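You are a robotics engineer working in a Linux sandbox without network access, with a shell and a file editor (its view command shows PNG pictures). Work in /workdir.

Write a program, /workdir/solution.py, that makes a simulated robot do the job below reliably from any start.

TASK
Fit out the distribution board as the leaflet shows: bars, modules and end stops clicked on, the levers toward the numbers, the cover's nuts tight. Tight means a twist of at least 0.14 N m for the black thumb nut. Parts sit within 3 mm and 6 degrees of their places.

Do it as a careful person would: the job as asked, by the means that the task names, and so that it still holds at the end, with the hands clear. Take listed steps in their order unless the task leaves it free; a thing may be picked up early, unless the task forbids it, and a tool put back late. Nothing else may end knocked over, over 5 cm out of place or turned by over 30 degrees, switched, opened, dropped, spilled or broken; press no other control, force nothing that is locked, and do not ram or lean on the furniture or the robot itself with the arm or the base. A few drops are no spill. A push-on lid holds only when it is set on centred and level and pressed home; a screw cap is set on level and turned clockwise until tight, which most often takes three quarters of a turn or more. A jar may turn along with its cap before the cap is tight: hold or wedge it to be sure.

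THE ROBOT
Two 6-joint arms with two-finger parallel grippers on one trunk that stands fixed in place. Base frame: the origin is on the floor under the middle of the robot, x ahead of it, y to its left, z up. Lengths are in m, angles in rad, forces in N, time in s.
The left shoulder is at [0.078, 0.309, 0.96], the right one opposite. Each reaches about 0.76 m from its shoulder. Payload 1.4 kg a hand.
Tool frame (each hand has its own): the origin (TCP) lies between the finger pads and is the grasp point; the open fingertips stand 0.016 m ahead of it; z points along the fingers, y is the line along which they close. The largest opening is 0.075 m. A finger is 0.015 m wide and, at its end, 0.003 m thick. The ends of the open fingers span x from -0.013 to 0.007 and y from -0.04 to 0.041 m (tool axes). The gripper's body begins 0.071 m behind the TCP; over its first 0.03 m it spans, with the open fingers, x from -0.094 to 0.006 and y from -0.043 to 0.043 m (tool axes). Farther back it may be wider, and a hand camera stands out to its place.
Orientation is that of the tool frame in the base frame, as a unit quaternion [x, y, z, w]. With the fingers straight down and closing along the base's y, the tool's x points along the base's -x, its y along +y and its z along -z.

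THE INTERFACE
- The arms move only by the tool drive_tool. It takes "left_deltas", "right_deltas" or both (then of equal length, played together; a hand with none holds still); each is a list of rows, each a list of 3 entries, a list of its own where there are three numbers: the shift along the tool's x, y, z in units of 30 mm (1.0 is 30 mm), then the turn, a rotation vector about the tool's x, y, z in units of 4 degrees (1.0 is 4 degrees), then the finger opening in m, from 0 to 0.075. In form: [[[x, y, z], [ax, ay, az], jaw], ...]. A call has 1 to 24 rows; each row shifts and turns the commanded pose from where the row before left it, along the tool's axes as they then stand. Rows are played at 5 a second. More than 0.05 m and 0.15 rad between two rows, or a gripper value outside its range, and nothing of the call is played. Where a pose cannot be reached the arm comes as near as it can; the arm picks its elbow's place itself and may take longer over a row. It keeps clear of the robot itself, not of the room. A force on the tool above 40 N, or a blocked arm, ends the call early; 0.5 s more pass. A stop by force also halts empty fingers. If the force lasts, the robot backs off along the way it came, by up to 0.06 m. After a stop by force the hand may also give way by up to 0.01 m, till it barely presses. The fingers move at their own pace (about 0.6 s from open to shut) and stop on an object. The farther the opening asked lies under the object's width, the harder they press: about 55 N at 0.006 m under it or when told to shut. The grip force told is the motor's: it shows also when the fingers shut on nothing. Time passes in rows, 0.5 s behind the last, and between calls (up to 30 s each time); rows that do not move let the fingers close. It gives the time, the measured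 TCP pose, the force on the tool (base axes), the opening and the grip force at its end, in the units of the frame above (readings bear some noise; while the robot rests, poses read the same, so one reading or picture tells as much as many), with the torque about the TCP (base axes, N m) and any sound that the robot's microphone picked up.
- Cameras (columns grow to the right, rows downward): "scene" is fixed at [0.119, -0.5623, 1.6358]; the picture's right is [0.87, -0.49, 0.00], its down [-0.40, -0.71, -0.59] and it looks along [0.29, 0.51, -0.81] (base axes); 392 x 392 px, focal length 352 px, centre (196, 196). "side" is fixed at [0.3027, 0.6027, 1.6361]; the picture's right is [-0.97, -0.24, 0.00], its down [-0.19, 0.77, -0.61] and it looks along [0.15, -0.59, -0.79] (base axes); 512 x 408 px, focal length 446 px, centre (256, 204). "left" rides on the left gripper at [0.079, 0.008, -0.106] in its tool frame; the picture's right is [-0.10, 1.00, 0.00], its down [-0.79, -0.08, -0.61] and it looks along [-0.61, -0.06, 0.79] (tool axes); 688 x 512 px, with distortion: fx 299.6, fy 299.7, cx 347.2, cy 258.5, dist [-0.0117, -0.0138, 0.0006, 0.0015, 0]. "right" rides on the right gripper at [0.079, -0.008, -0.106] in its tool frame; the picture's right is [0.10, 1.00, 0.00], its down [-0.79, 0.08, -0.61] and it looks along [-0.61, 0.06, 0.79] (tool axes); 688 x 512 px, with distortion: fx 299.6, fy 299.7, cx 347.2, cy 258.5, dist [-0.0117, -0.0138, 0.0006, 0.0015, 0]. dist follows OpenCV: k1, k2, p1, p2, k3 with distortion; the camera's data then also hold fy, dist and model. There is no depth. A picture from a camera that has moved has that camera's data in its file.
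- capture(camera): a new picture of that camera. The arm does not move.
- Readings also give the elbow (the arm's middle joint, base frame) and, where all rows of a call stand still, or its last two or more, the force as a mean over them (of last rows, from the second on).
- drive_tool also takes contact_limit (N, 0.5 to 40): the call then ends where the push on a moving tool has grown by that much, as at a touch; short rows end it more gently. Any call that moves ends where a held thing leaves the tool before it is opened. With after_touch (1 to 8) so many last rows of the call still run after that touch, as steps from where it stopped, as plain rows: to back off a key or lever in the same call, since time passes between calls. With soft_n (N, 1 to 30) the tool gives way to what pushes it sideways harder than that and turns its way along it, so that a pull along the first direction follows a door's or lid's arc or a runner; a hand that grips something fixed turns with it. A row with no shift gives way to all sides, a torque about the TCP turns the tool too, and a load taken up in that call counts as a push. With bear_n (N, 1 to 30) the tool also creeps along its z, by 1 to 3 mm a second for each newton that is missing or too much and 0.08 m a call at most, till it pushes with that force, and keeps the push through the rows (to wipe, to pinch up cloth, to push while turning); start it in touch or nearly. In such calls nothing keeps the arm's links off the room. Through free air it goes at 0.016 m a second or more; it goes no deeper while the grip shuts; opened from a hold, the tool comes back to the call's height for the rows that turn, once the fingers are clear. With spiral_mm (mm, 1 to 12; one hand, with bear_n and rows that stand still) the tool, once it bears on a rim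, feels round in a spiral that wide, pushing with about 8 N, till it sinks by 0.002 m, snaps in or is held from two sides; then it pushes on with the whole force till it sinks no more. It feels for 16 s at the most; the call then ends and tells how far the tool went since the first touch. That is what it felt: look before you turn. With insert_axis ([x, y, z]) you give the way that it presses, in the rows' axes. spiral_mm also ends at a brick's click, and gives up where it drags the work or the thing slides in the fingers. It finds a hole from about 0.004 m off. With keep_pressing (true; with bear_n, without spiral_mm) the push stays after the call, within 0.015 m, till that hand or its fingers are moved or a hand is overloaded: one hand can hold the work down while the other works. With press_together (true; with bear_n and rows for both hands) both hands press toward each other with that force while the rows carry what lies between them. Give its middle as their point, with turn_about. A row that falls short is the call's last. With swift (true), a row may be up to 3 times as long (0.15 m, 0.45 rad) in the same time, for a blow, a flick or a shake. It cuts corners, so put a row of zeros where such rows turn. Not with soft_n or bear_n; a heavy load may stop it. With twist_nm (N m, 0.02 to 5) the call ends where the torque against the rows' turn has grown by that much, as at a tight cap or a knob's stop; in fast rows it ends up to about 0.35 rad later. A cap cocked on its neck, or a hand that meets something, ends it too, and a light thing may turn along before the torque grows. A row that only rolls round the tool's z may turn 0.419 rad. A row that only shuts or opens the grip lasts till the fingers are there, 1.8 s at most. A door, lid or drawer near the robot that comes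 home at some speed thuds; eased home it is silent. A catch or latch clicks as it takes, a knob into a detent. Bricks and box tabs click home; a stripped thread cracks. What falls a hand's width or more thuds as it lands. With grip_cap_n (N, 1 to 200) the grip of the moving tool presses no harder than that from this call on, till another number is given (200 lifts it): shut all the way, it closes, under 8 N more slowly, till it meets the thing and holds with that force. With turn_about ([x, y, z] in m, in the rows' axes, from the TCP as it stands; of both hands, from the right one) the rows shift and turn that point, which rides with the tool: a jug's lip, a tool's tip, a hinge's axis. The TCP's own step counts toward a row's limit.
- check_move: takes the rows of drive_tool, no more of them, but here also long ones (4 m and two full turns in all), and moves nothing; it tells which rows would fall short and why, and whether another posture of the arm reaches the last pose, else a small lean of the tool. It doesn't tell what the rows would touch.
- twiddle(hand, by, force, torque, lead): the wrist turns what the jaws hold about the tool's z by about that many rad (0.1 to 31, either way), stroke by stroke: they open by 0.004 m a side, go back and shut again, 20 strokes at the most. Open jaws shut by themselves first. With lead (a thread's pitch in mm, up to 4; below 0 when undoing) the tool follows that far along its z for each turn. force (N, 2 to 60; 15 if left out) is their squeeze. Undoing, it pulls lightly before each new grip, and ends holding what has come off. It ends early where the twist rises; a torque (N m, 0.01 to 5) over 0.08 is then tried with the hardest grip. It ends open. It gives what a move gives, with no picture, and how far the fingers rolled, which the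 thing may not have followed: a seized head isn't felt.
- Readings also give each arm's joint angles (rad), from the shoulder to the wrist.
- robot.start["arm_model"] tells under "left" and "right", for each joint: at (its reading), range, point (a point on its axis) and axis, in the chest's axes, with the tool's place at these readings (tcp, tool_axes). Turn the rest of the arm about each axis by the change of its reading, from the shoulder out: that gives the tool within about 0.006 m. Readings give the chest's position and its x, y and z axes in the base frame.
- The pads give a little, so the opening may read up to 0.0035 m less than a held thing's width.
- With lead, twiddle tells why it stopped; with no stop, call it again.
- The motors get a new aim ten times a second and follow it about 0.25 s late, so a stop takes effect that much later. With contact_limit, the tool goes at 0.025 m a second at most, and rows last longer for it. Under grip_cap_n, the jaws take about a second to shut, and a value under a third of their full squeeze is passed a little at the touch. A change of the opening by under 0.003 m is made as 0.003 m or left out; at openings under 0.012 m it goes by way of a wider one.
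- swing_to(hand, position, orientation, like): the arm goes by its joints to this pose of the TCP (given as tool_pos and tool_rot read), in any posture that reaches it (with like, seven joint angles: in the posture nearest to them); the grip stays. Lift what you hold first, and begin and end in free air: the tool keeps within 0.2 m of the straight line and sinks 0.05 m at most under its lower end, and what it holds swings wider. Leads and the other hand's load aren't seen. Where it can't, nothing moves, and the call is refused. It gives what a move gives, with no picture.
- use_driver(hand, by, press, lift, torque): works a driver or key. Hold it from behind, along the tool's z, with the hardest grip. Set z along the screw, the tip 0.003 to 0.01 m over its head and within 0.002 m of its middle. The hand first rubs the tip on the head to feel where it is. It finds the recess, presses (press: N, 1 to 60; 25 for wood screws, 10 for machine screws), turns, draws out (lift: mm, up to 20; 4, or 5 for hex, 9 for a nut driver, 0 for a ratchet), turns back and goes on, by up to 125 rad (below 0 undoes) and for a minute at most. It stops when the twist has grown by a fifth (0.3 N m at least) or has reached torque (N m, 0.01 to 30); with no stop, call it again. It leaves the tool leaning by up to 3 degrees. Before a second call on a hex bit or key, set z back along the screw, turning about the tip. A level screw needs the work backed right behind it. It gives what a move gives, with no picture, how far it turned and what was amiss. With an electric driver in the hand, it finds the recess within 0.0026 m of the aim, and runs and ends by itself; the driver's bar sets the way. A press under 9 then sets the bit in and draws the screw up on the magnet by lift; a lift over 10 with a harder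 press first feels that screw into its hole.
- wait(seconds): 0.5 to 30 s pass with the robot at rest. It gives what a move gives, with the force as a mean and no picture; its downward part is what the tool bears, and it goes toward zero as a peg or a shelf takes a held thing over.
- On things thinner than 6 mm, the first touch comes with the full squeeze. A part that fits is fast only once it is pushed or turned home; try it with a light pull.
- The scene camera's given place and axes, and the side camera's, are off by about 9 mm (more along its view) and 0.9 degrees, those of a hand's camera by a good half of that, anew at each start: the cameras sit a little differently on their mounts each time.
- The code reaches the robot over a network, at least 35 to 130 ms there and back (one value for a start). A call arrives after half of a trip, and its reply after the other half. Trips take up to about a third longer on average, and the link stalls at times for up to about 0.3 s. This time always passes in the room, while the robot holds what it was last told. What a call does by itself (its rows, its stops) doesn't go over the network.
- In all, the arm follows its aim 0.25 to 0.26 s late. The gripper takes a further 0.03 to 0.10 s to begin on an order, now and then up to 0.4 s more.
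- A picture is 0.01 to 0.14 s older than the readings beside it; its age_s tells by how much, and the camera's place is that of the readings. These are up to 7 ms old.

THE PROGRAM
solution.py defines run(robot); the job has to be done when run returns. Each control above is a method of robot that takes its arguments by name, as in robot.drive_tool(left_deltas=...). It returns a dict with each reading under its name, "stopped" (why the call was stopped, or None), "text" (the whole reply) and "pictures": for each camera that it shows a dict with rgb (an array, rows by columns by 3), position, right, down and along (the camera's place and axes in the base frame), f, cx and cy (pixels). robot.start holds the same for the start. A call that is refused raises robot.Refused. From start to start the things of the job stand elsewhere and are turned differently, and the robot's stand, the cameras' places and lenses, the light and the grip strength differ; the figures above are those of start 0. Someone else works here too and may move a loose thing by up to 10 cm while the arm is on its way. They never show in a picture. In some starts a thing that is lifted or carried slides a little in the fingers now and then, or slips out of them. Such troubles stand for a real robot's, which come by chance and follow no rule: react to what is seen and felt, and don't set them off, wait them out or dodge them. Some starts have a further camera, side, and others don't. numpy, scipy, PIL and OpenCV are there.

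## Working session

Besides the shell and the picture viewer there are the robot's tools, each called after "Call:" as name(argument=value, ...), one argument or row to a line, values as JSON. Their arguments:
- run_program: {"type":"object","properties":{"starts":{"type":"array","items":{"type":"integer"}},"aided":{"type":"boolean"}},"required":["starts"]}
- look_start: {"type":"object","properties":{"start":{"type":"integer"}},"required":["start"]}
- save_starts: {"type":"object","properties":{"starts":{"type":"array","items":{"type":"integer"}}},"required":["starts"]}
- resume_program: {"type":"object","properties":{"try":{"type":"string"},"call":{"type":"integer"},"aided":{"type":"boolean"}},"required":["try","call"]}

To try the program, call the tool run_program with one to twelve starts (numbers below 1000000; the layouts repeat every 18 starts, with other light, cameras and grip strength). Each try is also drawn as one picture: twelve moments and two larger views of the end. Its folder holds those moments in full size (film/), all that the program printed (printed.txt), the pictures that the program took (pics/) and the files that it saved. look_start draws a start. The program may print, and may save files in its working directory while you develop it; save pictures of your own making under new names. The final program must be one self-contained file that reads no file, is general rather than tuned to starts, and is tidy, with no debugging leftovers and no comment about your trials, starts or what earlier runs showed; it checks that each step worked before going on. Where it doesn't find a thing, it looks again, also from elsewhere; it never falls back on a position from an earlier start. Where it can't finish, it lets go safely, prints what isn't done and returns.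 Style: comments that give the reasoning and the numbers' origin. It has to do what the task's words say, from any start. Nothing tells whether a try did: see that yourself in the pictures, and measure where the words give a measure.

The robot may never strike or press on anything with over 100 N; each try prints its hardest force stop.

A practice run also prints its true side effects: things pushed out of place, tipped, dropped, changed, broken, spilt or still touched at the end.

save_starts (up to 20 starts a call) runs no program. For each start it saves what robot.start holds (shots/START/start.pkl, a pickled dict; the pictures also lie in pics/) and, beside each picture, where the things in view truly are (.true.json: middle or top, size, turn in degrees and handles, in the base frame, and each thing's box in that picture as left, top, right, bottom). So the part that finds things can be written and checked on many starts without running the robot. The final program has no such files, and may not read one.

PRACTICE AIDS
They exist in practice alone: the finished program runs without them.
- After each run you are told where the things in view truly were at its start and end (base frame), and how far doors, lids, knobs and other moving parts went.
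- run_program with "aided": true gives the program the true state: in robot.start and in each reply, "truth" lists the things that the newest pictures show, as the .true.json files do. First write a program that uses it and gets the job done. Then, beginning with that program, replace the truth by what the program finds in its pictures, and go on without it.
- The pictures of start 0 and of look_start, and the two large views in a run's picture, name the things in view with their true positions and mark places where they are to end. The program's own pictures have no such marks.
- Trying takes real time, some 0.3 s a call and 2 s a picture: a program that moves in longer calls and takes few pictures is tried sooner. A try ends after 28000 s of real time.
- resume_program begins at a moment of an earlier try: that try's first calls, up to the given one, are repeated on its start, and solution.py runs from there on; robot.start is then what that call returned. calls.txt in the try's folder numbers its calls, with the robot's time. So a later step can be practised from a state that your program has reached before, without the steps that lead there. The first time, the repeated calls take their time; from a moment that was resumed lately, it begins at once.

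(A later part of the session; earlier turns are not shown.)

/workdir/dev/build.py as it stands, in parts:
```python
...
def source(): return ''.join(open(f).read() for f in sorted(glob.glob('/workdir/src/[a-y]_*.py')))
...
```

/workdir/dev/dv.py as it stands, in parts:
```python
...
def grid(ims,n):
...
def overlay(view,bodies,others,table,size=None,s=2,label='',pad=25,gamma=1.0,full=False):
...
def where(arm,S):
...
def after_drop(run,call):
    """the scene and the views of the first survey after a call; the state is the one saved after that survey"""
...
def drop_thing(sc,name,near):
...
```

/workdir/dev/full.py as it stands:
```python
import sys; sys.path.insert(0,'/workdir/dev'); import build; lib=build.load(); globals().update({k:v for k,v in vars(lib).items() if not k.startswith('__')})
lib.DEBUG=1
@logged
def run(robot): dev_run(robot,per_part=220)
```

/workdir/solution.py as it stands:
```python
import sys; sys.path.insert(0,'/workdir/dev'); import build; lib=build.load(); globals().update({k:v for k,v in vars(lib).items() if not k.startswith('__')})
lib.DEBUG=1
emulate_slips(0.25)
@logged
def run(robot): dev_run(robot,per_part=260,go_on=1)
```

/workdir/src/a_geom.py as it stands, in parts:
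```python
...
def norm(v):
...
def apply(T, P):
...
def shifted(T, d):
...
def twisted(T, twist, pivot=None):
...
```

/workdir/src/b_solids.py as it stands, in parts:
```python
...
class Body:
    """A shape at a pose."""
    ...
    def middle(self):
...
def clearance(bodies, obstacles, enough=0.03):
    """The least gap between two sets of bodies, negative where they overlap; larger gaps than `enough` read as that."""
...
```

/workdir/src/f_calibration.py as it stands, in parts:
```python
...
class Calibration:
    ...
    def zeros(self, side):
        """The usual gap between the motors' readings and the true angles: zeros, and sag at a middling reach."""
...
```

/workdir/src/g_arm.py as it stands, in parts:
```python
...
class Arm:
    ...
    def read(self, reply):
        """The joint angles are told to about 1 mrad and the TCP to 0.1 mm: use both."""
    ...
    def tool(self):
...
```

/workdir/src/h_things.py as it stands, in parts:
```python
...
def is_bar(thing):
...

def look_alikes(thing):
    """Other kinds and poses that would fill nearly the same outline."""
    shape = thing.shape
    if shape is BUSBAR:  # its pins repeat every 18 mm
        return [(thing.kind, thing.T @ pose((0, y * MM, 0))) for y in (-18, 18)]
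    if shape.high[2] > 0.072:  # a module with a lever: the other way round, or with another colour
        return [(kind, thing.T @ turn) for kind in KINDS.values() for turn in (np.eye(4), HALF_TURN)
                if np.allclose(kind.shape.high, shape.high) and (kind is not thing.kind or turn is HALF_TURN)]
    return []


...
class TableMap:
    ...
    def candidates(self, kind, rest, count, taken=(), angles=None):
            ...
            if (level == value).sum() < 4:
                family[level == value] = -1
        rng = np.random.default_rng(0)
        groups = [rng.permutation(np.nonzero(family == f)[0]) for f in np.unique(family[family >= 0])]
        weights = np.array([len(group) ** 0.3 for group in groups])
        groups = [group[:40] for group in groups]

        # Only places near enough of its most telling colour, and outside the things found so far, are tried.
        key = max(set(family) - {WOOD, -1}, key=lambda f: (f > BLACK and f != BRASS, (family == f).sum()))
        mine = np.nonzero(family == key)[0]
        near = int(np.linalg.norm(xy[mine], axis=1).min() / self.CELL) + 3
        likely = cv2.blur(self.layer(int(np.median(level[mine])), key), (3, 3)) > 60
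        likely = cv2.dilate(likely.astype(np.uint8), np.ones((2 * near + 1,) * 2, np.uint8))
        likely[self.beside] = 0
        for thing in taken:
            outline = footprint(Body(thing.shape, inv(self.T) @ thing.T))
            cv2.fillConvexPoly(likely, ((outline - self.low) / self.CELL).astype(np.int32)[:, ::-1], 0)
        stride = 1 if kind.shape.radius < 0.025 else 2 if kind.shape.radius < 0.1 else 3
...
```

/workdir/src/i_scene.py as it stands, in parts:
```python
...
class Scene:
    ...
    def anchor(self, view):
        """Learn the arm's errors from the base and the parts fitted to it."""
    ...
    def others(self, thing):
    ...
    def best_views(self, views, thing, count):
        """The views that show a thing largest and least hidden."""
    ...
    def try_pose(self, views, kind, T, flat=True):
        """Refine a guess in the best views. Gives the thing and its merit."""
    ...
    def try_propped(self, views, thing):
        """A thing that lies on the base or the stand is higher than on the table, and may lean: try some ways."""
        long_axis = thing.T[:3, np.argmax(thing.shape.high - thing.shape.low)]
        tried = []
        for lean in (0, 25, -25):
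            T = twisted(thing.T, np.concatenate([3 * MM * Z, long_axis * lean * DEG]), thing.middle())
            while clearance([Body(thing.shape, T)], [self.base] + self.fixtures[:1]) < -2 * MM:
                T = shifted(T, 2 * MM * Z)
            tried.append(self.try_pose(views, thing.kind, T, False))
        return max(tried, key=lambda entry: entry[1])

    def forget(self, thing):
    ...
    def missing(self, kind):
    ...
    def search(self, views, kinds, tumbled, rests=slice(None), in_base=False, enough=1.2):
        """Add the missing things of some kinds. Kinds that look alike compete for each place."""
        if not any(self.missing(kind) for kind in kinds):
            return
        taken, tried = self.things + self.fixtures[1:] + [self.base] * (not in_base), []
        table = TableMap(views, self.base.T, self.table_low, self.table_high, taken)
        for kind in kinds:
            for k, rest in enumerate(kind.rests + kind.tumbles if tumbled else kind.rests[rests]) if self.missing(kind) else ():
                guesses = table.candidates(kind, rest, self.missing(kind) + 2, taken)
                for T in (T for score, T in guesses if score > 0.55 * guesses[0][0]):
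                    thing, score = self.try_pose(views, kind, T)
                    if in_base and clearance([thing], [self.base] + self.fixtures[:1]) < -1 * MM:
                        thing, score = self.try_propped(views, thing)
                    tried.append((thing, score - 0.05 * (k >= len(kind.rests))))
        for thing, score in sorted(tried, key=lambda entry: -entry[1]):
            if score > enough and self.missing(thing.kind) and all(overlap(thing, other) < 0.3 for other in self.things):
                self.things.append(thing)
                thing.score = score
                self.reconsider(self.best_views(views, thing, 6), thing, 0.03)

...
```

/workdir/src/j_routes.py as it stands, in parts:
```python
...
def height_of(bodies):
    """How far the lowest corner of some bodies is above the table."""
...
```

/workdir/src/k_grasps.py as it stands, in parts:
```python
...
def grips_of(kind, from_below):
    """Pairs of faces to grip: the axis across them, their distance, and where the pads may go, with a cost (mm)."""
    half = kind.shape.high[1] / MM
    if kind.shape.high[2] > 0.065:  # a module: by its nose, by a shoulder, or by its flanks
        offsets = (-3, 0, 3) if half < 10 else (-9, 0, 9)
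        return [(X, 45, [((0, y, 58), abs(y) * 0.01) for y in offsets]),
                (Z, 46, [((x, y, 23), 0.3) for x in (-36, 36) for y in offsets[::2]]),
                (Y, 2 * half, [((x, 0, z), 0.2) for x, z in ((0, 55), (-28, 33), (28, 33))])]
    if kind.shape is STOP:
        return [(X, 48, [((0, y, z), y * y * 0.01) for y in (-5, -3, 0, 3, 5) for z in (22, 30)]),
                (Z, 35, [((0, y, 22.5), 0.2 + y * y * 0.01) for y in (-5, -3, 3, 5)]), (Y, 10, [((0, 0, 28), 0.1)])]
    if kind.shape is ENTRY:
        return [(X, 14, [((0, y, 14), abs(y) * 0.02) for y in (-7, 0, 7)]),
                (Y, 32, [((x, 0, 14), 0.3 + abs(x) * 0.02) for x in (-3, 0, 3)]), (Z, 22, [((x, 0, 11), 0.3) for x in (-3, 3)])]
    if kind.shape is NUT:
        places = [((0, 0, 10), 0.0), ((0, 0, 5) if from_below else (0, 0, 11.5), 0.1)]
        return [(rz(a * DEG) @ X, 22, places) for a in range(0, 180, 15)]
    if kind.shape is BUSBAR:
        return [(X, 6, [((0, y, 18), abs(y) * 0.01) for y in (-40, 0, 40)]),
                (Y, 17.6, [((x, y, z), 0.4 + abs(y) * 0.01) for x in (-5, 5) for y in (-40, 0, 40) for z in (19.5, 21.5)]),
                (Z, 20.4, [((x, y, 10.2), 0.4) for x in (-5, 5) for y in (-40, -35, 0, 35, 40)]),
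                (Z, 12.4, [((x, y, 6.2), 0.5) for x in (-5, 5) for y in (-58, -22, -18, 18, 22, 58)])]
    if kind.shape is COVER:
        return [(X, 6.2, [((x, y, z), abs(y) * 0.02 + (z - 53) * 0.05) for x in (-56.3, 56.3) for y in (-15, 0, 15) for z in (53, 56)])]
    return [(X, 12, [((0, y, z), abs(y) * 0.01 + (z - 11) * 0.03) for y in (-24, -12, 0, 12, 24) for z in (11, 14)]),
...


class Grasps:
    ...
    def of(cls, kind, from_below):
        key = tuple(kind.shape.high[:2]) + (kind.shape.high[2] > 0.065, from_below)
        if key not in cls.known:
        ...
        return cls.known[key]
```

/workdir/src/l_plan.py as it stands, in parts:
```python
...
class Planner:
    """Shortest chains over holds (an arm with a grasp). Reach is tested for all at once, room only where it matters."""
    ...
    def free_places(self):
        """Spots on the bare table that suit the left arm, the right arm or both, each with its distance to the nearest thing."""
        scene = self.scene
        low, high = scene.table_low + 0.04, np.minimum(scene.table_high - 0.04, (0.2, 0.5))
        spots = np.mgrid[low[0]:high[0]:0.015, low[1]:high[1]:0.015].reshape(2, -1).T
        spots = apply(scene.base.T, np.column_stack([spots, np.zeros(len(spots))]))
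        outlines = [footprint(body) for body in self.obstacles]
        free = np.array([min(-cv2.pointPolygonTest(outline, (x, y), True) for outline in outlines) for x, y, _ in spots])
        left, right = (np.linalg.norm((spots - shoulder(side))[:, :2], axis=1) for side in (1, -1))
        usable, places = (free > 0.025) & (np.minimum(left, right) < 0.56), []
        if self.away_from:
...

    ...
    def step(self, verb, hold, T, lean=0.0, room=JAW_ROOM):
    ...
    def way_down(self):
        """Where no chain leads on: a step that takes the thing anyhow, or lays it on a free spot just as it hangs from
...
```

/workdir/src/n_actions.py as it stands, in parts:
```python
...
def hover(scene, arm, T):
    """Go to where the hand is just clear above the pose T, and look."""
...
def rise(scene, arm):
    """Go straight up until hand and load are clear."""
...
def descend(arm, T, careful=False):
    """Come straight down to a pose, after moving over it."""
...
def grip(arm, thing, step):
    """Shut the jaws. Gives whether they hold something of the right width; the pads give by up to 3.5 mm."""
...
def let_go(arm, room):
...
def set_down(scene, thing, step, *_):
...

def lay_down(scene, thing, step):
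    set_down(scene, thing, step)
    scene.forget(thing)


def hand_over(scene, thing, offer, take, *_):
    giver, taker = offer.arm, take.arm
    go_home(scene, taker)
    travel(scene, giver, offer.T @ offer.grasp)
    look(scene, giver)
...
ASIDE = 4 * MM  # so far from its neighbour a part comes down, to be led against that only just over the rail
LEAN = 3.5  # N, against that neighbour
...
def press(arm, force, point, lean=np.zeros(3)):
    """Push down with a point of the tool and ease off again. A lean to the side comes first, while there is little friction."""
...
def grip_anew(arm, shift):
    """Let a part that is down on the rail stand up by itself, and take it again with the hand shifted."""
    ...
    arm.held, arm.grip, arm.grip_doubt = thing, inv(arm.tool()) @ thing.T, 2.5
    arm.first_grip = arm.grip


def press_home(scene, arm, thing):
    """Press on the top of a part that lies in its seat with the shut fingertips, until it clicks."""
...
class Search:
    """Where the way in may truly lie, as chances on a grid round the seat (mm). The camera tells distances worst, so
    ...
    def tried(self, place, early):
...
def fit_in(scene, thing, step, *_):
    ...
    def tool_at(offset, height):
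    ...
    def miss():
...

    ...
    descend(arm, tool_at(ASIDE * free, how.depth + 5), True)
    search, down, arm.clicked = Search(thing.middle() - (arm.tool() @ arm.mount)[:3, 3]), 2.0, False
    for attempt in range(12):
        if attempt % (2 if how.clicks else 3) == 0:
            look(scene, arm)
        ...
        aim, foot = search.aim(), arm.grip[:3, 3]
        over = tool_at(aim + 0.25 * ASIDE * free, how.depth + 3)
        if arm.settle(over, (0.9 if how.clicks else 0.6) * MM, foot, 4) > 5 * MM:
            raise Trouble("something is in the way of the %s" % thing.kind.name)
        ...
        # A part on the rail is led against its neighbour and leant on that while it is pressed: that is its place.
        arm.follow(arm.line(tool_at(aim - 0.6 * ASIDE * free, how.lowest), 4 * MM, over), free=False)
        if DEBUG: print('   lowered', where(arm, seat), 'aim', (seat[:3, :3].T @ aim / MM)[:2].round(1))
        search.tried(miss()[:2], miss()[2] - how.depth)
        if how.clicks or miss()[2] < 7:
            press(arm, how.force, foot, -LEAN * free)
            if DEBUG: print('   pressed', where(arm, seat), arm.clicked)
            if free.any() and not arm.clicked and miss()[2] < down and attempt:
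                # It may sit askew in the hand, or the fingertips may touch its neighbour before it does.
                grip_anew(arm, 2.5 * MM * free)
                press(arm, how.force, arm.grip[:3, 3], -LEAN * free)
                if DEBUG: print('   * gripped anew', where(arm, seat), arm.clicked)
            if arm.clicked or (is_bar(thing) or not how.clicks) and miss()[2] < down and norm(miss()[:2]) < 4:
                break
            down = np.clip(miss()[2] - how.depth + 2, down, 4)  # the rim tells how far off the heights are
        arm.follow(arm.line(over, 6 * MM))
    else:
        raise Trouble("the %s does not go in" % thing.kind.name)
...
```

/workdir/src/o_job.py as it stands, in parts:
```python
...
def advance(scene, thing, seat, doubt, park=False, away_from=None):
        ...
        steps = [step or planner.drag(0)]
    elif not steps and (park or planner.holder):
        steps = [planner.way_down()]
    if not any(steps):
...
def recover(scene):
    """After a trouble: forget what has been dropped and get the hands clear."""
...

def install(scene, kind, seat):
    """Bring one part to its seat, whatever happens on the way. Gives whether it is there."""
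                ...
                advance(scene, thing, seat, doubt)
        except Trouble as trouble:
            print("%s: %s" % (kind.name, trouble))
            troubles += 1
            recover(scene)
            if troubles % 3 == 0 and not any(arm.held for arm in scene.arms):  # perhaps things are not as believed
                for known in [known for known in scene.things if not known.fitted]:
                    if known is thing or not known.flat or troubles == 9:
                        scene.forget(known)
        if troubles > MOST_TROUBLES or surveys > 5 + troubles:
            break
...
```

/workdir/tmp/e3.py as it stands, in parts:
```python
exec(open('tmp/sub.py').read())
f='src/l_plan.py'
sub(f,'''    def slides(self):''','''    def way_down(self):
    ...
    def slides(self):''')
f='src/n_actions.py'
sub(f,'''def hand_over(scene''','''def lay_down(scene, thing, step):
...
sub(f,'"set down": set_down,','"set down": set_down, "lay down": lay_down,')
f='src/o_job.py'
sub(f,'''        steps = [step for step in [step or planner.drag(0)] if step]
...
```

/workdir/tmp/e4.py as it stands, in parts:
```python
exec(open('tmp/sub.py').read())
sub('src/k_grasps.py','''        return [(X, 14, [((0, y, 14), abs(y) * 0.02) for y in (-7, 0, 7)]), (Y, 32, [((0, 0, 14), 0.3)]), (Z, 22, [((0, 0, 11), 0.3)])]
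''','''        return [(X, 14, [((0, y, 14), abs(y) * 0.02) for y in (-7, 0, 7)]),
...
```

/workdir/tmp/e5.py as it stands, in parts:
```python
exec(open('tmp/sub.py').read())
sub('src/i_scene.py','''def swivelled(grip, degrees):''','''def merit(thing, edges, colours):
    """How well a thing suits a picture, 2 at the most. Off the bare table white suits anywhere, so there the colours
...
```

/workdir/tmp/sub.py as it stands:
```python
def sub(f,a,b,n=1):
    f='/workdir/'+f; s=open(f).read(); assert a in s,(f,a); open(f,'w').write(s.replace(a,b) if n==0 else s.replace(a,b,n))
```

```bash
cd /workdir; cat > tmp/ed.py <<'E'
exec(open('tmp/sub.py').read())
N='src/n_actions.py'
sub(N,'''def lay_down(scene, thing, step):
    set_down(scene, thing, step)
    scene.forget(thing)
''','''def lay_down(scene, thing, step):
    """Lower a thing to the table however it hangs in the hand, and leave it to be looked for anew."""
    arm, T = step.arm, step.T @ step.grasp
    hover(scene, arm, T)
    descend(arm, shifted(T, -3 * MM * Z))
    let_go(arm, step.room)
    scene.forget(thing)
    rise(scene, arm)
''')
sub(N,'''    search, down, arm.clicked = Search(thing.middle() - (arm.tool() @ arm.mount)[:3, 3]), 2.0, False
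''','''    search, down, arm.clicked = Search(thing.middle() - (arm.tool() @ arm.mount)[:3, 3]), 2.0, False
    drift, silent = np.zeros(3), 0
''')
sub(N,'''        over = tool_at(aim + 0.25 * ASIDE * free, how.depth + 3)
''','''        over = tool_at(aim - drift + 0.25 * ASIDE * free, how.depth + 3)
''')
sub(N,'''tool_at(aim - 0.6 * ASIDE * free, how.lowest)''','''tool_at(aim - drift - 0.6 * ASIDE * free, how.lowest)''')
sub(N,'''        search.tried(miss()[:2], miss()[2] - how.depth)
        if how.clicks or miss()[2] < 7:
            press(arm, how.force, foot, -LEAN * free)
            if DEBUG: print('   pressed', where(arm, seat), arm.clicked)
            if free.any() and not arm.clicked and miss()[2] < down and attempt:
                # It may sit askew in the hand, or the fingertips may touch its neighbour before it does.
                grip_anew(arm, 2.5 * MM * free)
                press(arm, how.force, arm.grip[:3, 3], -LEAN * free)
                if DEBUG: print('   * gripped anew', where(arm, seat), arm.clicked)
''','''        search.tried(miss()[:2], miss()[2] - how.depth)
        # Sticking joints bend the way down much the same each time, so the next try allows for that.
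        off = (np.diag((1, 1, 0)) - np.outer(free, free)) @ (miss() * MM - aim)
        drift = np.clip(drift + 0.55 * off, -4 * MM, 4 * MM)
        if miss()[2] < (7 if not how.clicks else down if norm(off) > 2.8 * MM else np.inf):
            press(arm, how.force, foot, -LEAN * free)
            if DEBUG: print('   pressed', where(arm, seat), arm.clicked)
            if how.clicks and not is_bar(thing) and not arm.clicked and miss()[2] < down:
                silent += 1
                if silent % 3 == 0:  # it may sit askew in the hand, or the fingertips may touch its neighbour before it does
                    grip_anew(arm, 2 * MM * free)
                press(arm, how.force + 6, arm.grip[:3, 3], -LEAN * free)
                if DEBUG: print('   * pressed harder', silent, where(arm, seat), arm.clicked)
''')
sub(N,'''    arm.first_grip = arm.grip


def press_home''','''    arm.first_grip, arm.closed = arm.grip, max(arm.width, arm.holding - 4 * MM)


def press_home''')
O='src/o_job.py'
sub(O,'''    elif not steps and (park or planner.holder):
''','''    elif not steps:
''')
sub(O,'''def install(scene, kind, seat):''','''def start_over(scene, wanted, wholly):
    """Perhaps things are not as believed: lay down what is held and forget what is doubtful, or all that is loose."""
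    for arm in scene.arms:
        with contextlib.suppress(Trouble):
            if step := arm.held and Planner(scene, arm.held).way_down():
                lay_down(scene, arm.held, step)
    recover(scene)
    if not any(arm.held for arm in scene.arms):
        for thing in [thing for thing in scene.things if not thing.fitted]:
            if wholly or thing is wanted or not thing.flat:
                scene.forget(thing)


def install(scene, kind, seat):''')
sub(O,'''        except Trouble as trouble:
            print("%s: %s" % (kind.name, trouble))
''','''        except (Trouble, ValueError, cv2.error) as trouble:  # the last two: a picture or a plan that makes no sense
            if DEBUG and not isinstance(trouble, Trouble): __import__('traceback').print_exc(file=sys.stdout)
            print("%s: %s" % (kind.name, trouble))
''')
sub(O,'''            if troubles % 3 == 0 and not any(arm.held for arm in scene.arms):  # perhaps things are not as believed
                for known in [known for known in scene.things if not known.fitted]:
                    if known is thing or not known.flat or troubles == 9:
                        scene.forget(known)
''','''            if troubles % 3 == 0:
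                start_over(scene, thing, troubles == 9)
''')
H='src/h_things.py'
sub(H,'''        key = max(set(family) - {WOOD, -1}, key=lambda f: (f > BLACK and f != BRASS, (family == f).sum()))
''','''        # A patch of under 150 square mm may be lost in the blur.
        areas = {f: (family == f).sum() * (step / MM) ** 2 for f in set(family) - {WOOD, -1}}
        key = max(areas, key=lambda f: (f > BLACK and f != BRASS and areas[f] > 150, areas[f]))
''')
L='src/l_plan.py'
sub(L,'''each with its distance to the nearest thing."""''','''each with its distance to the nearest
        thing or to the table's edge."""''')
sub(L,'''        spots = apply(scene.base.T, np.column_stack([spots, np.zeros(len(spots))]))
''','''        edge = np.minimum(spots - scene.table_low, scene.table_high - spots).min(1)
        spots = apply(scene.base.T, np.column_stack([spots, np.zeros(len(spots))]))
''')
sub(L,'''for x, y, _ in spots])
''','''for x, y, _ in spots])
        free = np.minimum(free, 0.8 * edge)
''')
E
python tmp/ed.py; time python tmp/e1.py
```

```text
0 0.56 [ 0.489 -0.336  0.778]  -30 1.45
0 0.41 [ 0.465 -0.326  0.778]  157 0.72
0 0.39 [ 0.465 -0.322  0.778]  -24 0.68
0 0.37 [ 0.473 -0.318  0.778]   89 0.58
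0 0.36 [ 0.481 -0.314  0.778]   75 0.65
0 0.35 [ 0.489 -0.314  0.778]   -0 0.70
0 0.34 [ 0.485 -0.314  0.778] -144 0.69
1 0.81 [ 0.477 -0.334  0.758]  -77 0.77
1 0.79 [ 0.477 -0.338  0.758] -161 0.67
1 0.78 [ 0.489 -0.346  0.758]   90 0.71
1 0.74 [ 0.513 -0.35   0.758] -107 0.69
1 0.68 [ 0.517 -0.342  0.758]   12 0.78
1 0.65 [ 0.501 -0.366  0.758]  -47 0.68
1 0.66 [ 0.462 -0.298  0.758]  139 0.58
1 0.61 [ 0.454 -0.302  0.758] -167 0.46
1 0.61 [ 0.45  -0.306  0.758]  -95 0.43
2 0.84 [ 0.481 -0.35   0.758]  151 0.89
2 0.81 [ 0.481 -0.326  0.758]   90 0.84
2 0.81 [ 0.496 -0.326  0.758]  -30 1.04
2 0.77 [ 0.469 -0.31   0.758]   90 0.69
2 0.76 [ 0.5   -0.328  0.758]  -42 1.02
2 0.71 [ 0.493 -0.31   0.758]   36 0.68
2 0.73 [ 0.505 -0.329  0.758]  -37 0.95
2 0.70 [ 0.509 -0.322  0.758]   54 0.76
3 0.64 [ 0.506 -0.343  0.783]  -96 0.92
3 0.61 [ 0.489 -0.334  0.782]  -32 1.08
3 0.63 [ 0.469 -0.323  0.783]  -61 0.96
3 0.60 [ 0.489 -0.318  0.782] -163 0.83
3 0.61 [ 0.493 -0.318  0.782] -147 0.86
3 0.58 [ 0.493 -0.326  0.782]  -49 1.02
4 0.44 [ 0.486 -0.332  0.782]  -50 1.02
4 0.43 [ 0.489 -0.334  0.782]  147 1.10
4 0.43 [ 0.481 -0.318  0.782]   33 0.87
4 0.42 [ 0.477 -0.31   0.782]   16 0.82
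4 0.41 [ 0.469 -0.322  0.783]  135 0.97
4 0.40 [ 0.473 -0.314  0.782]   74 0.87
4 0.42 [ 0.498 -0.326  0.782]  -78 1.12
4 0.41 [ 0.494 -0.337  0.782]   76 0.93
4 0.38 [ 0.505 -0.33   0.782]  115 0.90
5 0.72 [ 0.492 -0.335  0.778]  -30 1.02
5 0.64 [ 0.493 -0.336  0.778]  150 1.12
5 0.68 [ 0.472 -0.323  0.778]  -30 1.03
5 0.61 [ 0.445 -0.309  0.778]  -30 0.83
5 0.54 [ 0.454 -0.306  0.778]  -88 0.48
6 0.88 [ 0.497 -0.338  0.778]  -30 1.12
6 0.82 [ 0.482 -0.33   0.778]  150 1.01
6 0.85 [ 0.479 -0.328  0.778]  150 1.04
6 0.83 [ 0.501 -0.322  0.778]  -17 1.00
6 0.77 [ 0.493 -0.322  0.778] -168 0.89
6 0.80 [ 0.509 -0.322  0.778]    1 0.84
6 0.77 [ 0.509 -0.319  0.778]  103 1.02
7 0.86 [ 0.498 -0.339  0.776]  150 1.07
7 0.86 [ 0.485 -0.332  0.776]  -30 1.12
7 0.76 [ 0.461 -0.314  0.776]  143 0.90
7 0.72 [ 0.484 -0.331  0.776]  -30 1.13
7 0.71 [ 0.469 -0.322  0.776] -158 0.76
7 0.71 [ 0.513 -0.35   0.776]  -33 1.03
7 0.64 [ 0.507 -0.344  0.776]  150 1.10
7 0.64 [ 0.517 -0.338  0.776]   26 0.69
140 [ 0.489 -0.336  0.778] 149.7660838849042 1.1063412833026605
160 [ 0.489 -0.335  0.778] 149.92447328305096 1.1058876491374148
300 [ 0.489 -0.336  0.778] -30.55943669804005 1.0361892991748582
320 [ 0.489 -0.336  0.778] -30.2445142755363 1.452662640767075
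340 [ 0.489 -0.336  0.778] -30.119669947724322 1.4506028551254548
real	0m17.427s
user	0m19.241s
sys	0m0.228s
```

```bash
cd /workdir; cat > tmp/e3.py <<'E'
exec(open('dev/head.txt').read())
C=[('050_start110',45,'busbar',(.51,-.03)),('050_start110',82,'busbar',(.53,-.08)),('050_start111',608,'leakage breaker',(.55,-.23)),('050_start112',186,'green bar',(.54,-.16)),('050_start113',76,'green bar',(.42,-.01)),('050_start113',610,'main switch',(.48,.04)),('050_start117',122,'green bar',(.43,-.04)),('050_start118',834,'green breaker',(.35,.17)),('047_start107',287,'yellow breaker',(.44,.09))]
ims=[]
for run,call,name,near in C:
    sc,views,viewer=after_drop(run,call); t=drop_thing(sc,name,np.array(near))
    for v in views: sc.anchor(v)
    pickle.dump(None,open('/dev/null','wb'))
    t0=time.time(); n=set(map(id,sc.things)); 
    sc.search(views,[t.kind],True); 
    if sc.missing(t.kind): sc.search(views,[t.kind],True,in_base=True,enough=1.0)
    new=[x for x in sc.things if id(x) not in n]
    print(run,call,name,[(apply(inv(sc.base.T),x.middle())/MM,x.flat,'%.2f'%x.score,'low %.0f'%(height_of([x])/MM),x.T[2,:3]) for x in new],'%.0f s'%(time.time()-t0))
    bs=new or [sc.base]
    for v in (sc.best_views(views,bs[0],2)+views)[:2]: ims.append(overlay(v,bs,sc.others(bs[0]),TABLE,size=(330,300),pad=45,label='%s %d'%(run[-3:],call)))
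cv2.imwrite('tmp/a.png',grid(ims,6))
E
python tmp/e3.py
```

```text
050_start110 45 busbar [(array([42.758, 15.31 ,  6.309]), False, '1.32', 'low 3', array([-0.984,  0.002,  0.177]))] 10 s
050_start110 82 busbar [(array([ 22.394, -32.085,   7.937]), False, '1.06', 'low 3', array([-0.932, -0.002,  0.362]))] 11 s
050_start111 608 leakage breaker [(array([-57.802, 115.276,  52.864]), False, '1.05', 'low 15', array([-0.202, -0.141, -0.969]))] 74 s
050_start112 186 green bar [(array([ 61.744, -68.45 ,  24.242]), False, '1.05', 'low 9', array([-0.02 ,  0.094,  0.995]))] 12 s
050_start113 76 green bar [(array([-166.884,  -61.944,    7.041]), False, '1.25', 'low -7', array([-0.799, -0.112, -0.591]))] 6 s
050_start113 610 main switch [(array([ 0.181, 86.858, 44.43 ]), False, '1.59', 'low 6', array([-0.   ,  0.001,  1.   ]))] 70 s
050_start117 122 green bar [(array([  2.527, -93.897,  14.265]), False, '1.38', 'low 3', array([-0.135, -0.002, -0.991]))] 12 s
050_start118 834 green breaker [(array([ -79.668, -103.745,   59.924]), False, '1.03', 'low 16', array([ 0.964,  0.235, -0.122]))] 48 s
047_start107 287 yellow breaker [(array([ 29.861, 292.138,  38.353]), True, '1.65', 'low 0', array([ 0.78 ,  0.   , -0.625]))] 11 s
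```

View /workdir/tmp/a.png

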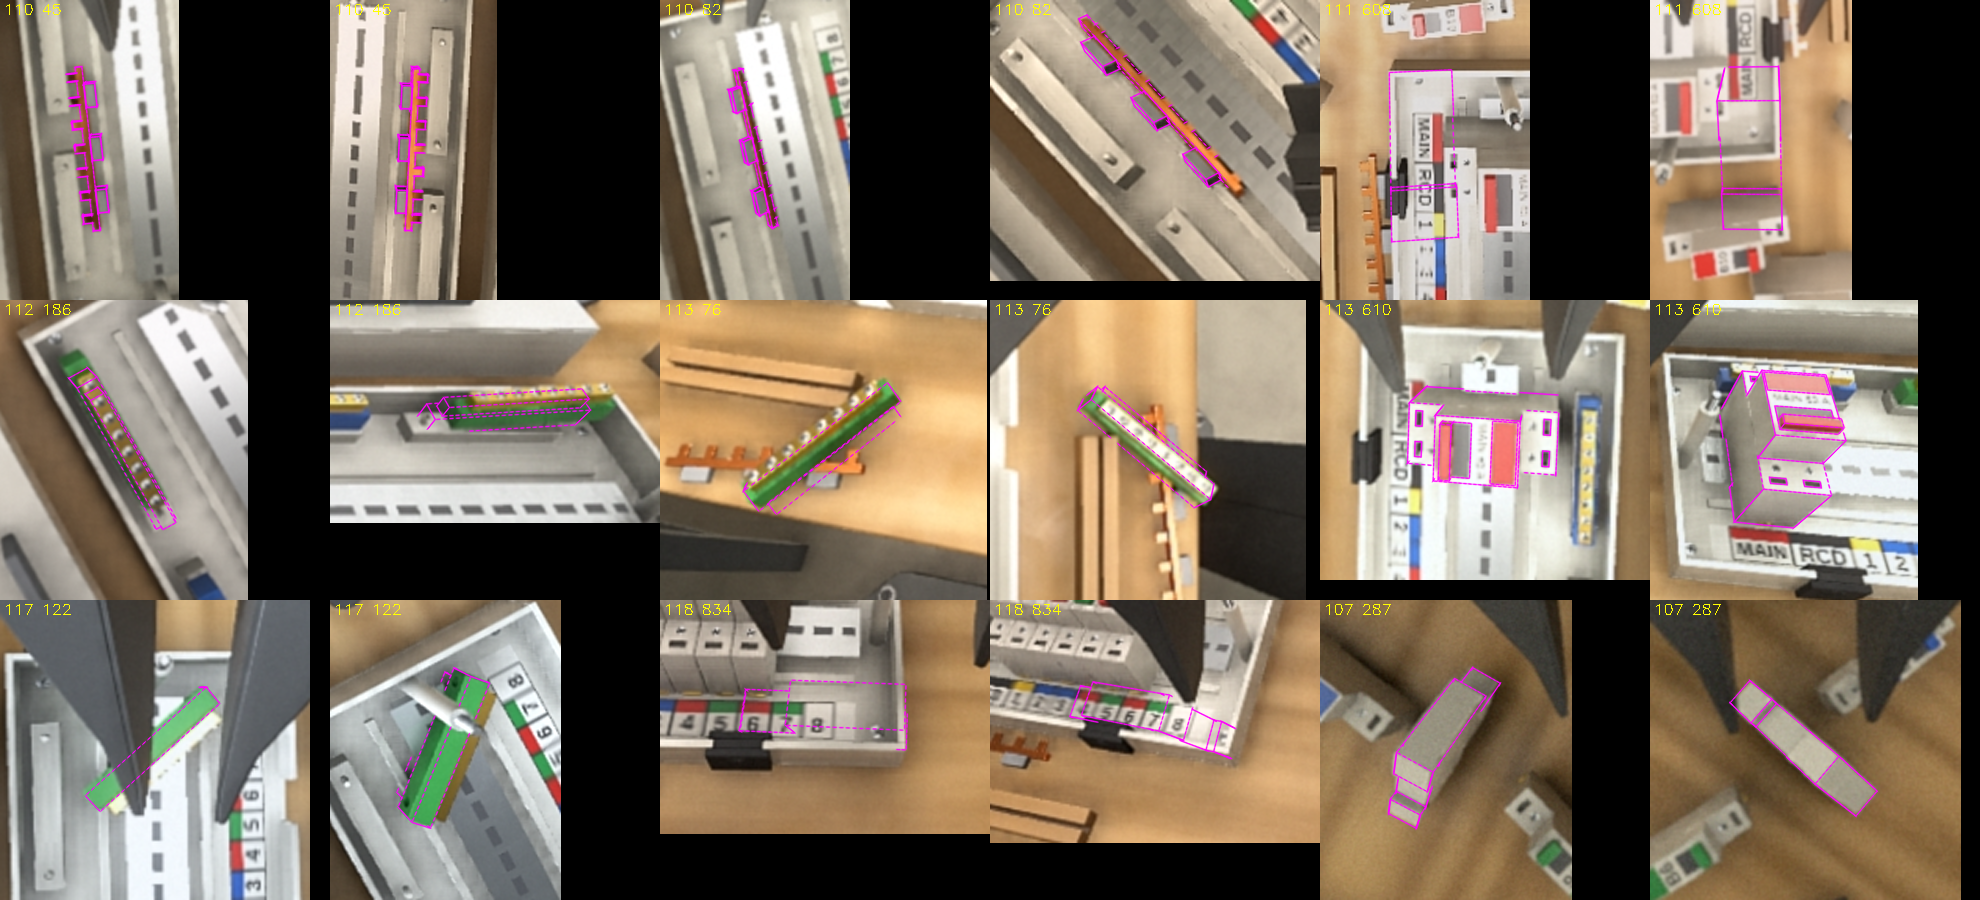

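```bash
cd /workdir; cat tmp/sv.py; python tmp/sv.py 050_start111:608:6,7 050_start118:834:0,6 050_start118:834:1,2
```

```text
"""python tmp/sv.py RUN:after:k1,k2.. : show survey pictures"""
exec(open('dev/head.txt').read())
ims=[]
for a in sys.argv[1:]:
    run,first,ks=a.split(':'); pics,_=survey_pics(run,int(first))
    for k in ks.split(','):
        im=np.ascontiguousarray(cv2.imread(pics[int(k)])[::-1,::-1]); cv2.putText(im,run[-3:]+' '+os.path.basename(pics[int(k)]),(3,16),0,0.6,(0,255,255),2); ims.append(im)
cv2.imwrite('tmp/a.png',grid(ims,2))
```

View /workdir/tmp/a.png

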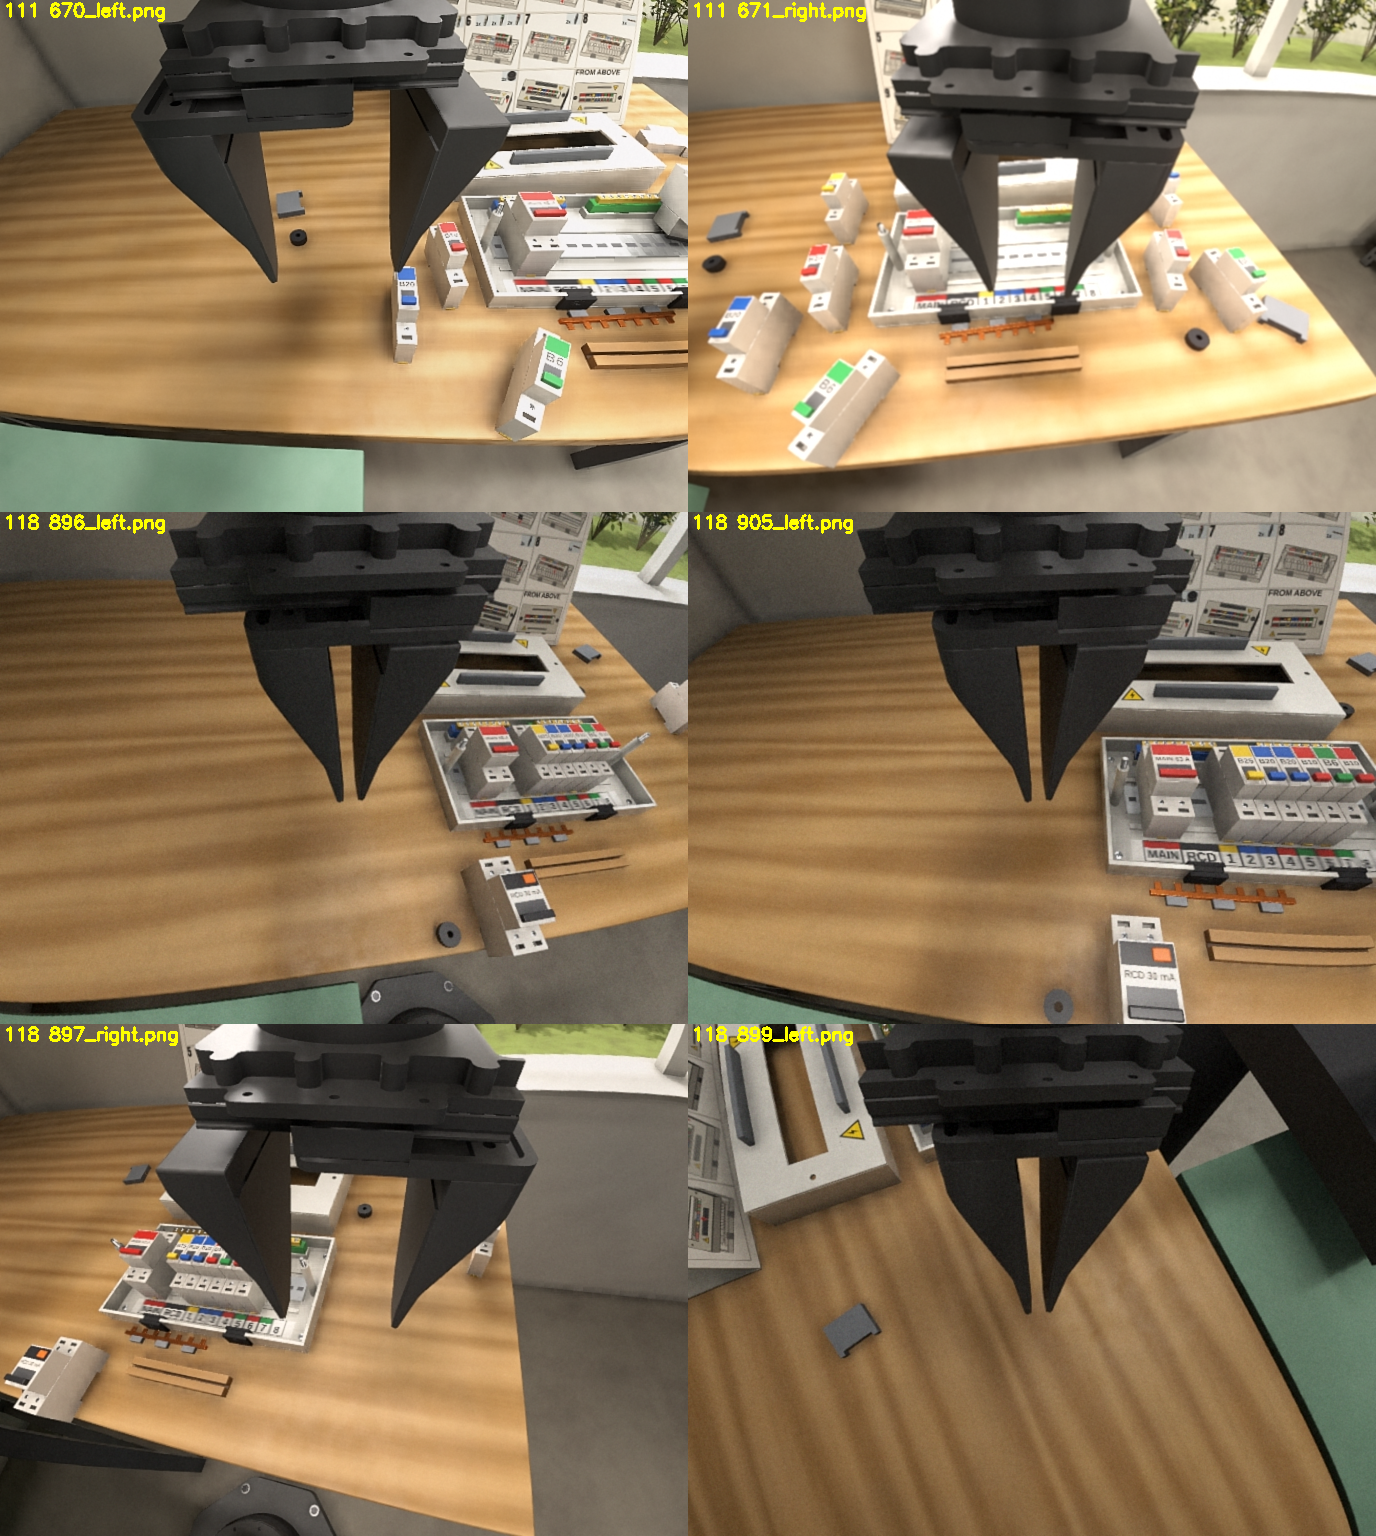

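```bash
cd /workdir; cat > tmp/ed.py <<'E'
exec(open('tmp/sub.py').read())
I='src/i_scene.py'
sub(I,'''        """A thing that lies on the base or the stand is higher than on the table, and may lean: try some ways."""
        long_axis = thing.T[:3, np.argmax(thing.shape.high - thing.shape.low)]
        tried = []
        for lean in (0, 25, -25):
            T = twisted(thing.T, np.concatenate([3 * MM * Z, long_axis * lean * DEG]), thing.middle())
            while clearance([Body(thing.shape, T)], [self.base] + self.fixtures[:1]) < -2 * MM:
                T = shifted(T, 2 * MM * Z)
            tried.append(self.try_pose(views, thing.kind, T, False))
        return max(tried, key=lambda entry: entry[1])
''','''        """A thing that lies on another is higher than on the table, and may lean: try some ways. It would not stay
        on anything much higher than the base's wall."""
        long_axis = thing.T[:3, np.argmax(thing.shape.high - thing.shape.low)]
        tried = [(thing, 0.0)]
        for lean in (0, 25, -25):
            body = Body(thing.shape, twisted(thing.T, np.concatenate([3 * MM * Z, long_axis * lean * DEG]), thing.middle()))
            while clearance([body], self.others(None)) < -2 * MM:
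                body.T = shifted(body.T, 2 * MM * Z)
            if height_of([body]) < (WALL_TOP + 6) * MM:
                found, score = self.try_pose(views, thing.kind, body.T, False)
                # In the white base, the edges of a white module can always be laid on some that are there.
                tried.append((found, score - 0.25 * is_module(thing.shape)))
        return max((entry for entry in tried if height_of(entry[:1]) > -4 * MM), key=lambda entry: entry[1])
''')
sub(I,'''clearance([thing], [self.base] + self.fixtures[:1]) < -1 * MM''','''clearance([thing], self.others(None)) < -1 * MM''')
sub('src/h_things.py','''def look_alikes(thing):''','''def is_module(shape):
    return shape.high[2] > 0.065


def look_alikes(thing):''')
sub('src/k_grasps.py','''    if kind.shape.high[2] > 0.065:  # a module: by its nose''','''    if is_module(kind.shape):  # by its nose''')
sub('src/k_grasps.py','''(kind.shape.high[2] > 0.065, from_below)''','''(is_module(kind.shape), from_below)''')
E
python tmp/ed.py; python tmp/e3.py
```

```text
050_start110 45 busbar [(array([42.758, 15.31 ,  6.309]), False, '1.32', 'low 3', array([-0.984,  0.002,  0.177]))] 11 s
050_start110 82 busbar [(array([ 22.394, -32.085,   7.937]), False, '1.06', 'low 3', array([-0.932, -0.002,  0.362]))] 11 s
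050_start111 608 leakage breaker [] 58 s
050_start112 186 green bar [(array([ 61.744, -68.45 ,  24.242]), False, '1.05', 'low 9', array([-0.02 ,  0.094,  0.995]))] 13 s
050_start113 76 green bar [(array([-163.346,  -57.754,   10.85 ]), True, '1.18', 'low 0', array([-0.,  0.,  1.]))] 6 s
050_start113 610 main switch [(array([ 0.181, 86.858, 44.43 ]), False, '1.34', 'low 6', array([-0.   ,  0.001,  1.   ]))] 56 s
050_start117 122 green bar [(array([  2.527, -93.897,  14.265]), False, '1.38', 'low 3', array([-0.135, -0.002, -0.991]))] 12 s
050_start118 834 green breaker [] 36 s
047_start107 287 yellow breaker [(array([ 29.861, 292.138,  38.353]), True, '1.65', 'low 0', array([ 0.78 ,  0.   , -0.625]))] 10 s
```

View /workdir/tmp/a.png

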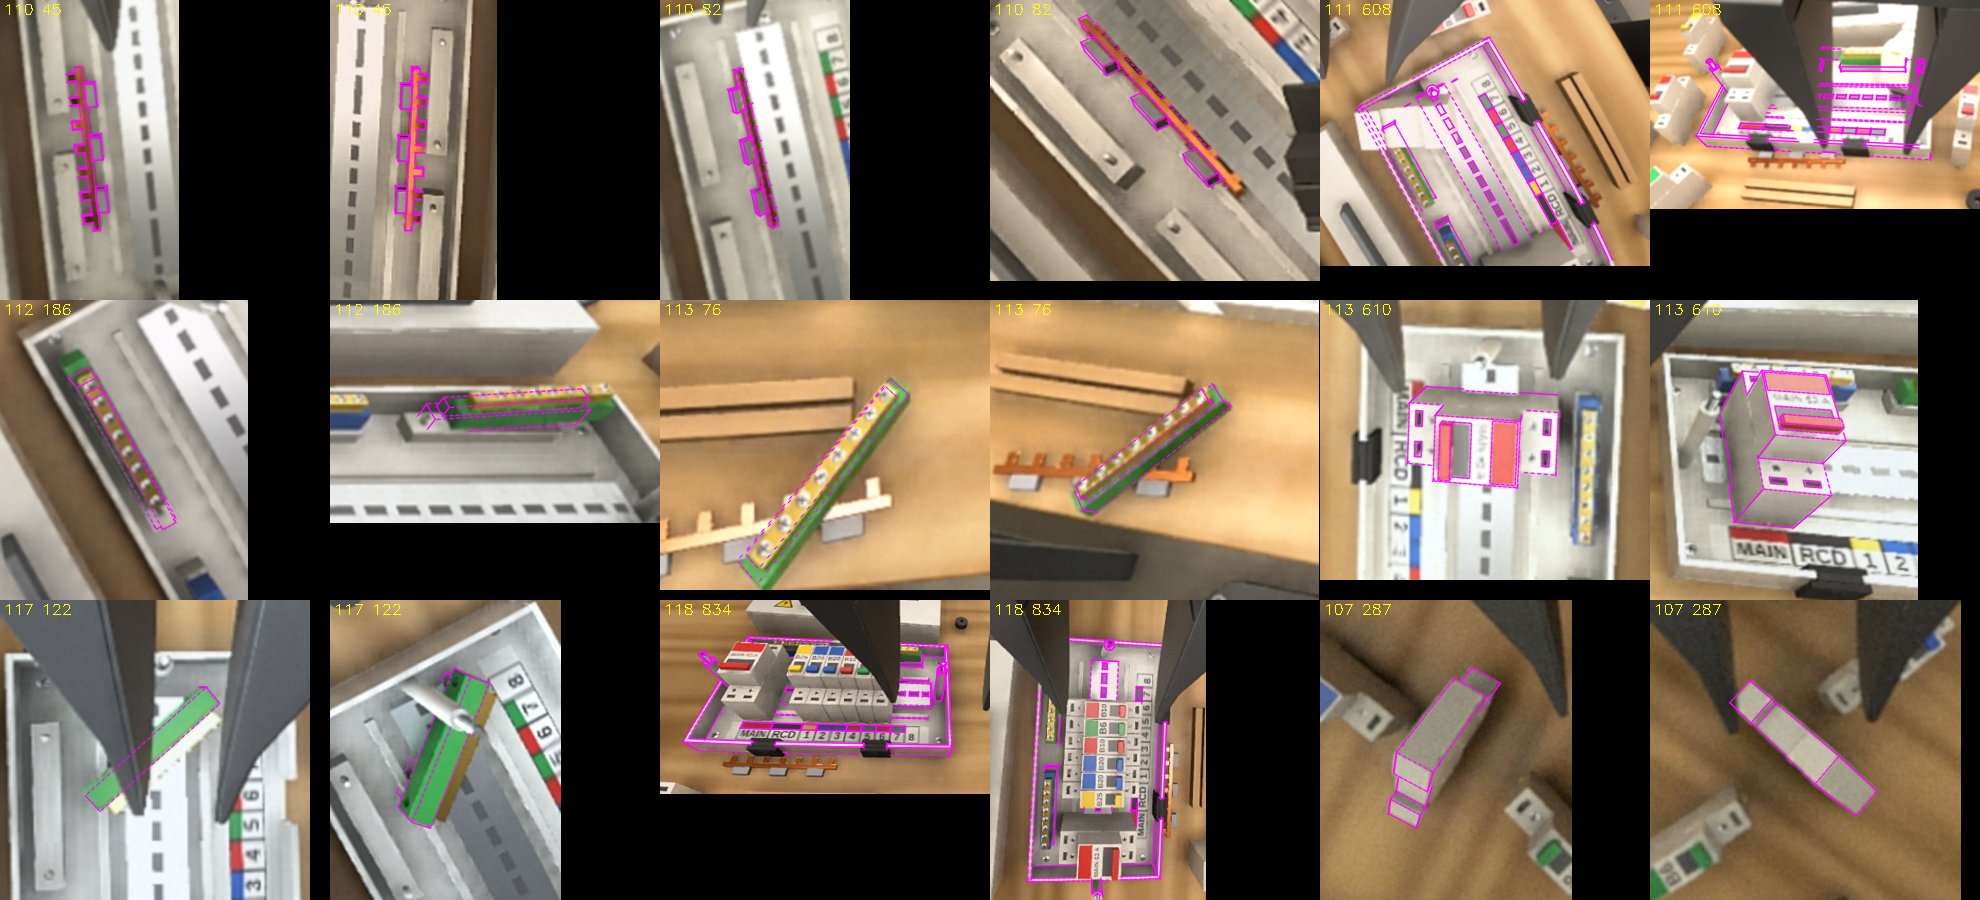

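```bash
cd /workdir; cat > dev/final.py <<'E'
"""python dev/final.py : write the self-contained solution to final/solution.py"""
import re,sys,os,ast,builtins
sys.path.insert(0,'/workdir/dev'); import build
L=[l for l in build.source().split('\n') if not re.match(r'\s*if DEBUG\b',l) and not re.match(r'\s*(thing|again)\.score = score$',l)]
s='\n'.join(L); assert 'DEBUG' not in s
os.makedirs('/workdir/final',exist_ok=True); open('/workdir/final/solution.py','w').write(s)
tree=ast.parse(s); used={}; made=set(dir(builtins))
for n in ast.walk(tree):
    if isinstance(n,ast.Name): 
        if isinstance(n.ctx,ast.Load): used[n.id]=1
        else: made.add(n.id)
    elif isinstance(n,(ast.FunctionDef,ast.ClassDef)): made.add(n.name)
    elif isinstance(n,ast.arg): made.add(n.arg)
    elif isinstance(n,ast.alias): made.add((n.asname or n.name).split('.')[0])
    elif isinstance(n,ast.ExceptHandler) and n.name: made.add(n.name)
attrs={n.attr for n in ast.walk(tree) if isinstance(n,ast.Attribute) and isinstance(n.ctx,ast.Load)}
print('lines',len(L),'undefined',set(used)-made)
print('unused',sorted(x for x in made-set(dir(builtins))-set(used)-attrs))
print('unused attrs',sorted({n.attr for n in ast.walk(tree) if isinstance(n,ast.Attribute) and isinstance(n.ctx,ast.Store)}-attrs))
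for f in ast.walk(tree):
    if isinstance(f,ast.FunctionDef):
        st={n.id for n in ast.walk(f) if isinstance(n,ast.Name) and isinstance(n.ctx,ast.Store)}|{a.arg for a in f.args.args}; ld={n.id for n in ast.walk(f) if isinstance(n,ast.Name) and isinstance(n.ctx,ast.Load)}
        if st-ld-{'_','self'}: print('  local unused in',f.name,st-ld-{'_','self'})
print('long lines',[(i+1,len(l)) for i,l in enumerate(L) if len(l)>140])
E
python dev/final.py; sed -i 's/per_part=220/per_part=400/' dev/full.py; cp dev/full.py solution.py; cp -r src backup/src_08; du -sh runs; df -h . | tail -1
```

```text
lines 2751 undefined set()
unused ['RED', '_', '__len__', 'run']
unused attrs ['highs', 'lows', 'solids', 'source', 'torque']
  local unused in look {'found'}
  local unused in advance {'cost'}
  local unused in candidates {'score'}
  local unused in locate {'shown'}
  local unused in locate_held {'colours'}
long lines [(124, 152), (1593, 145), (1628, 141), (1994, 154), (2075, 148), (2358, 148)]
6.0G	runs
/dev/vda        252G  7.8G   74G  10% /
```

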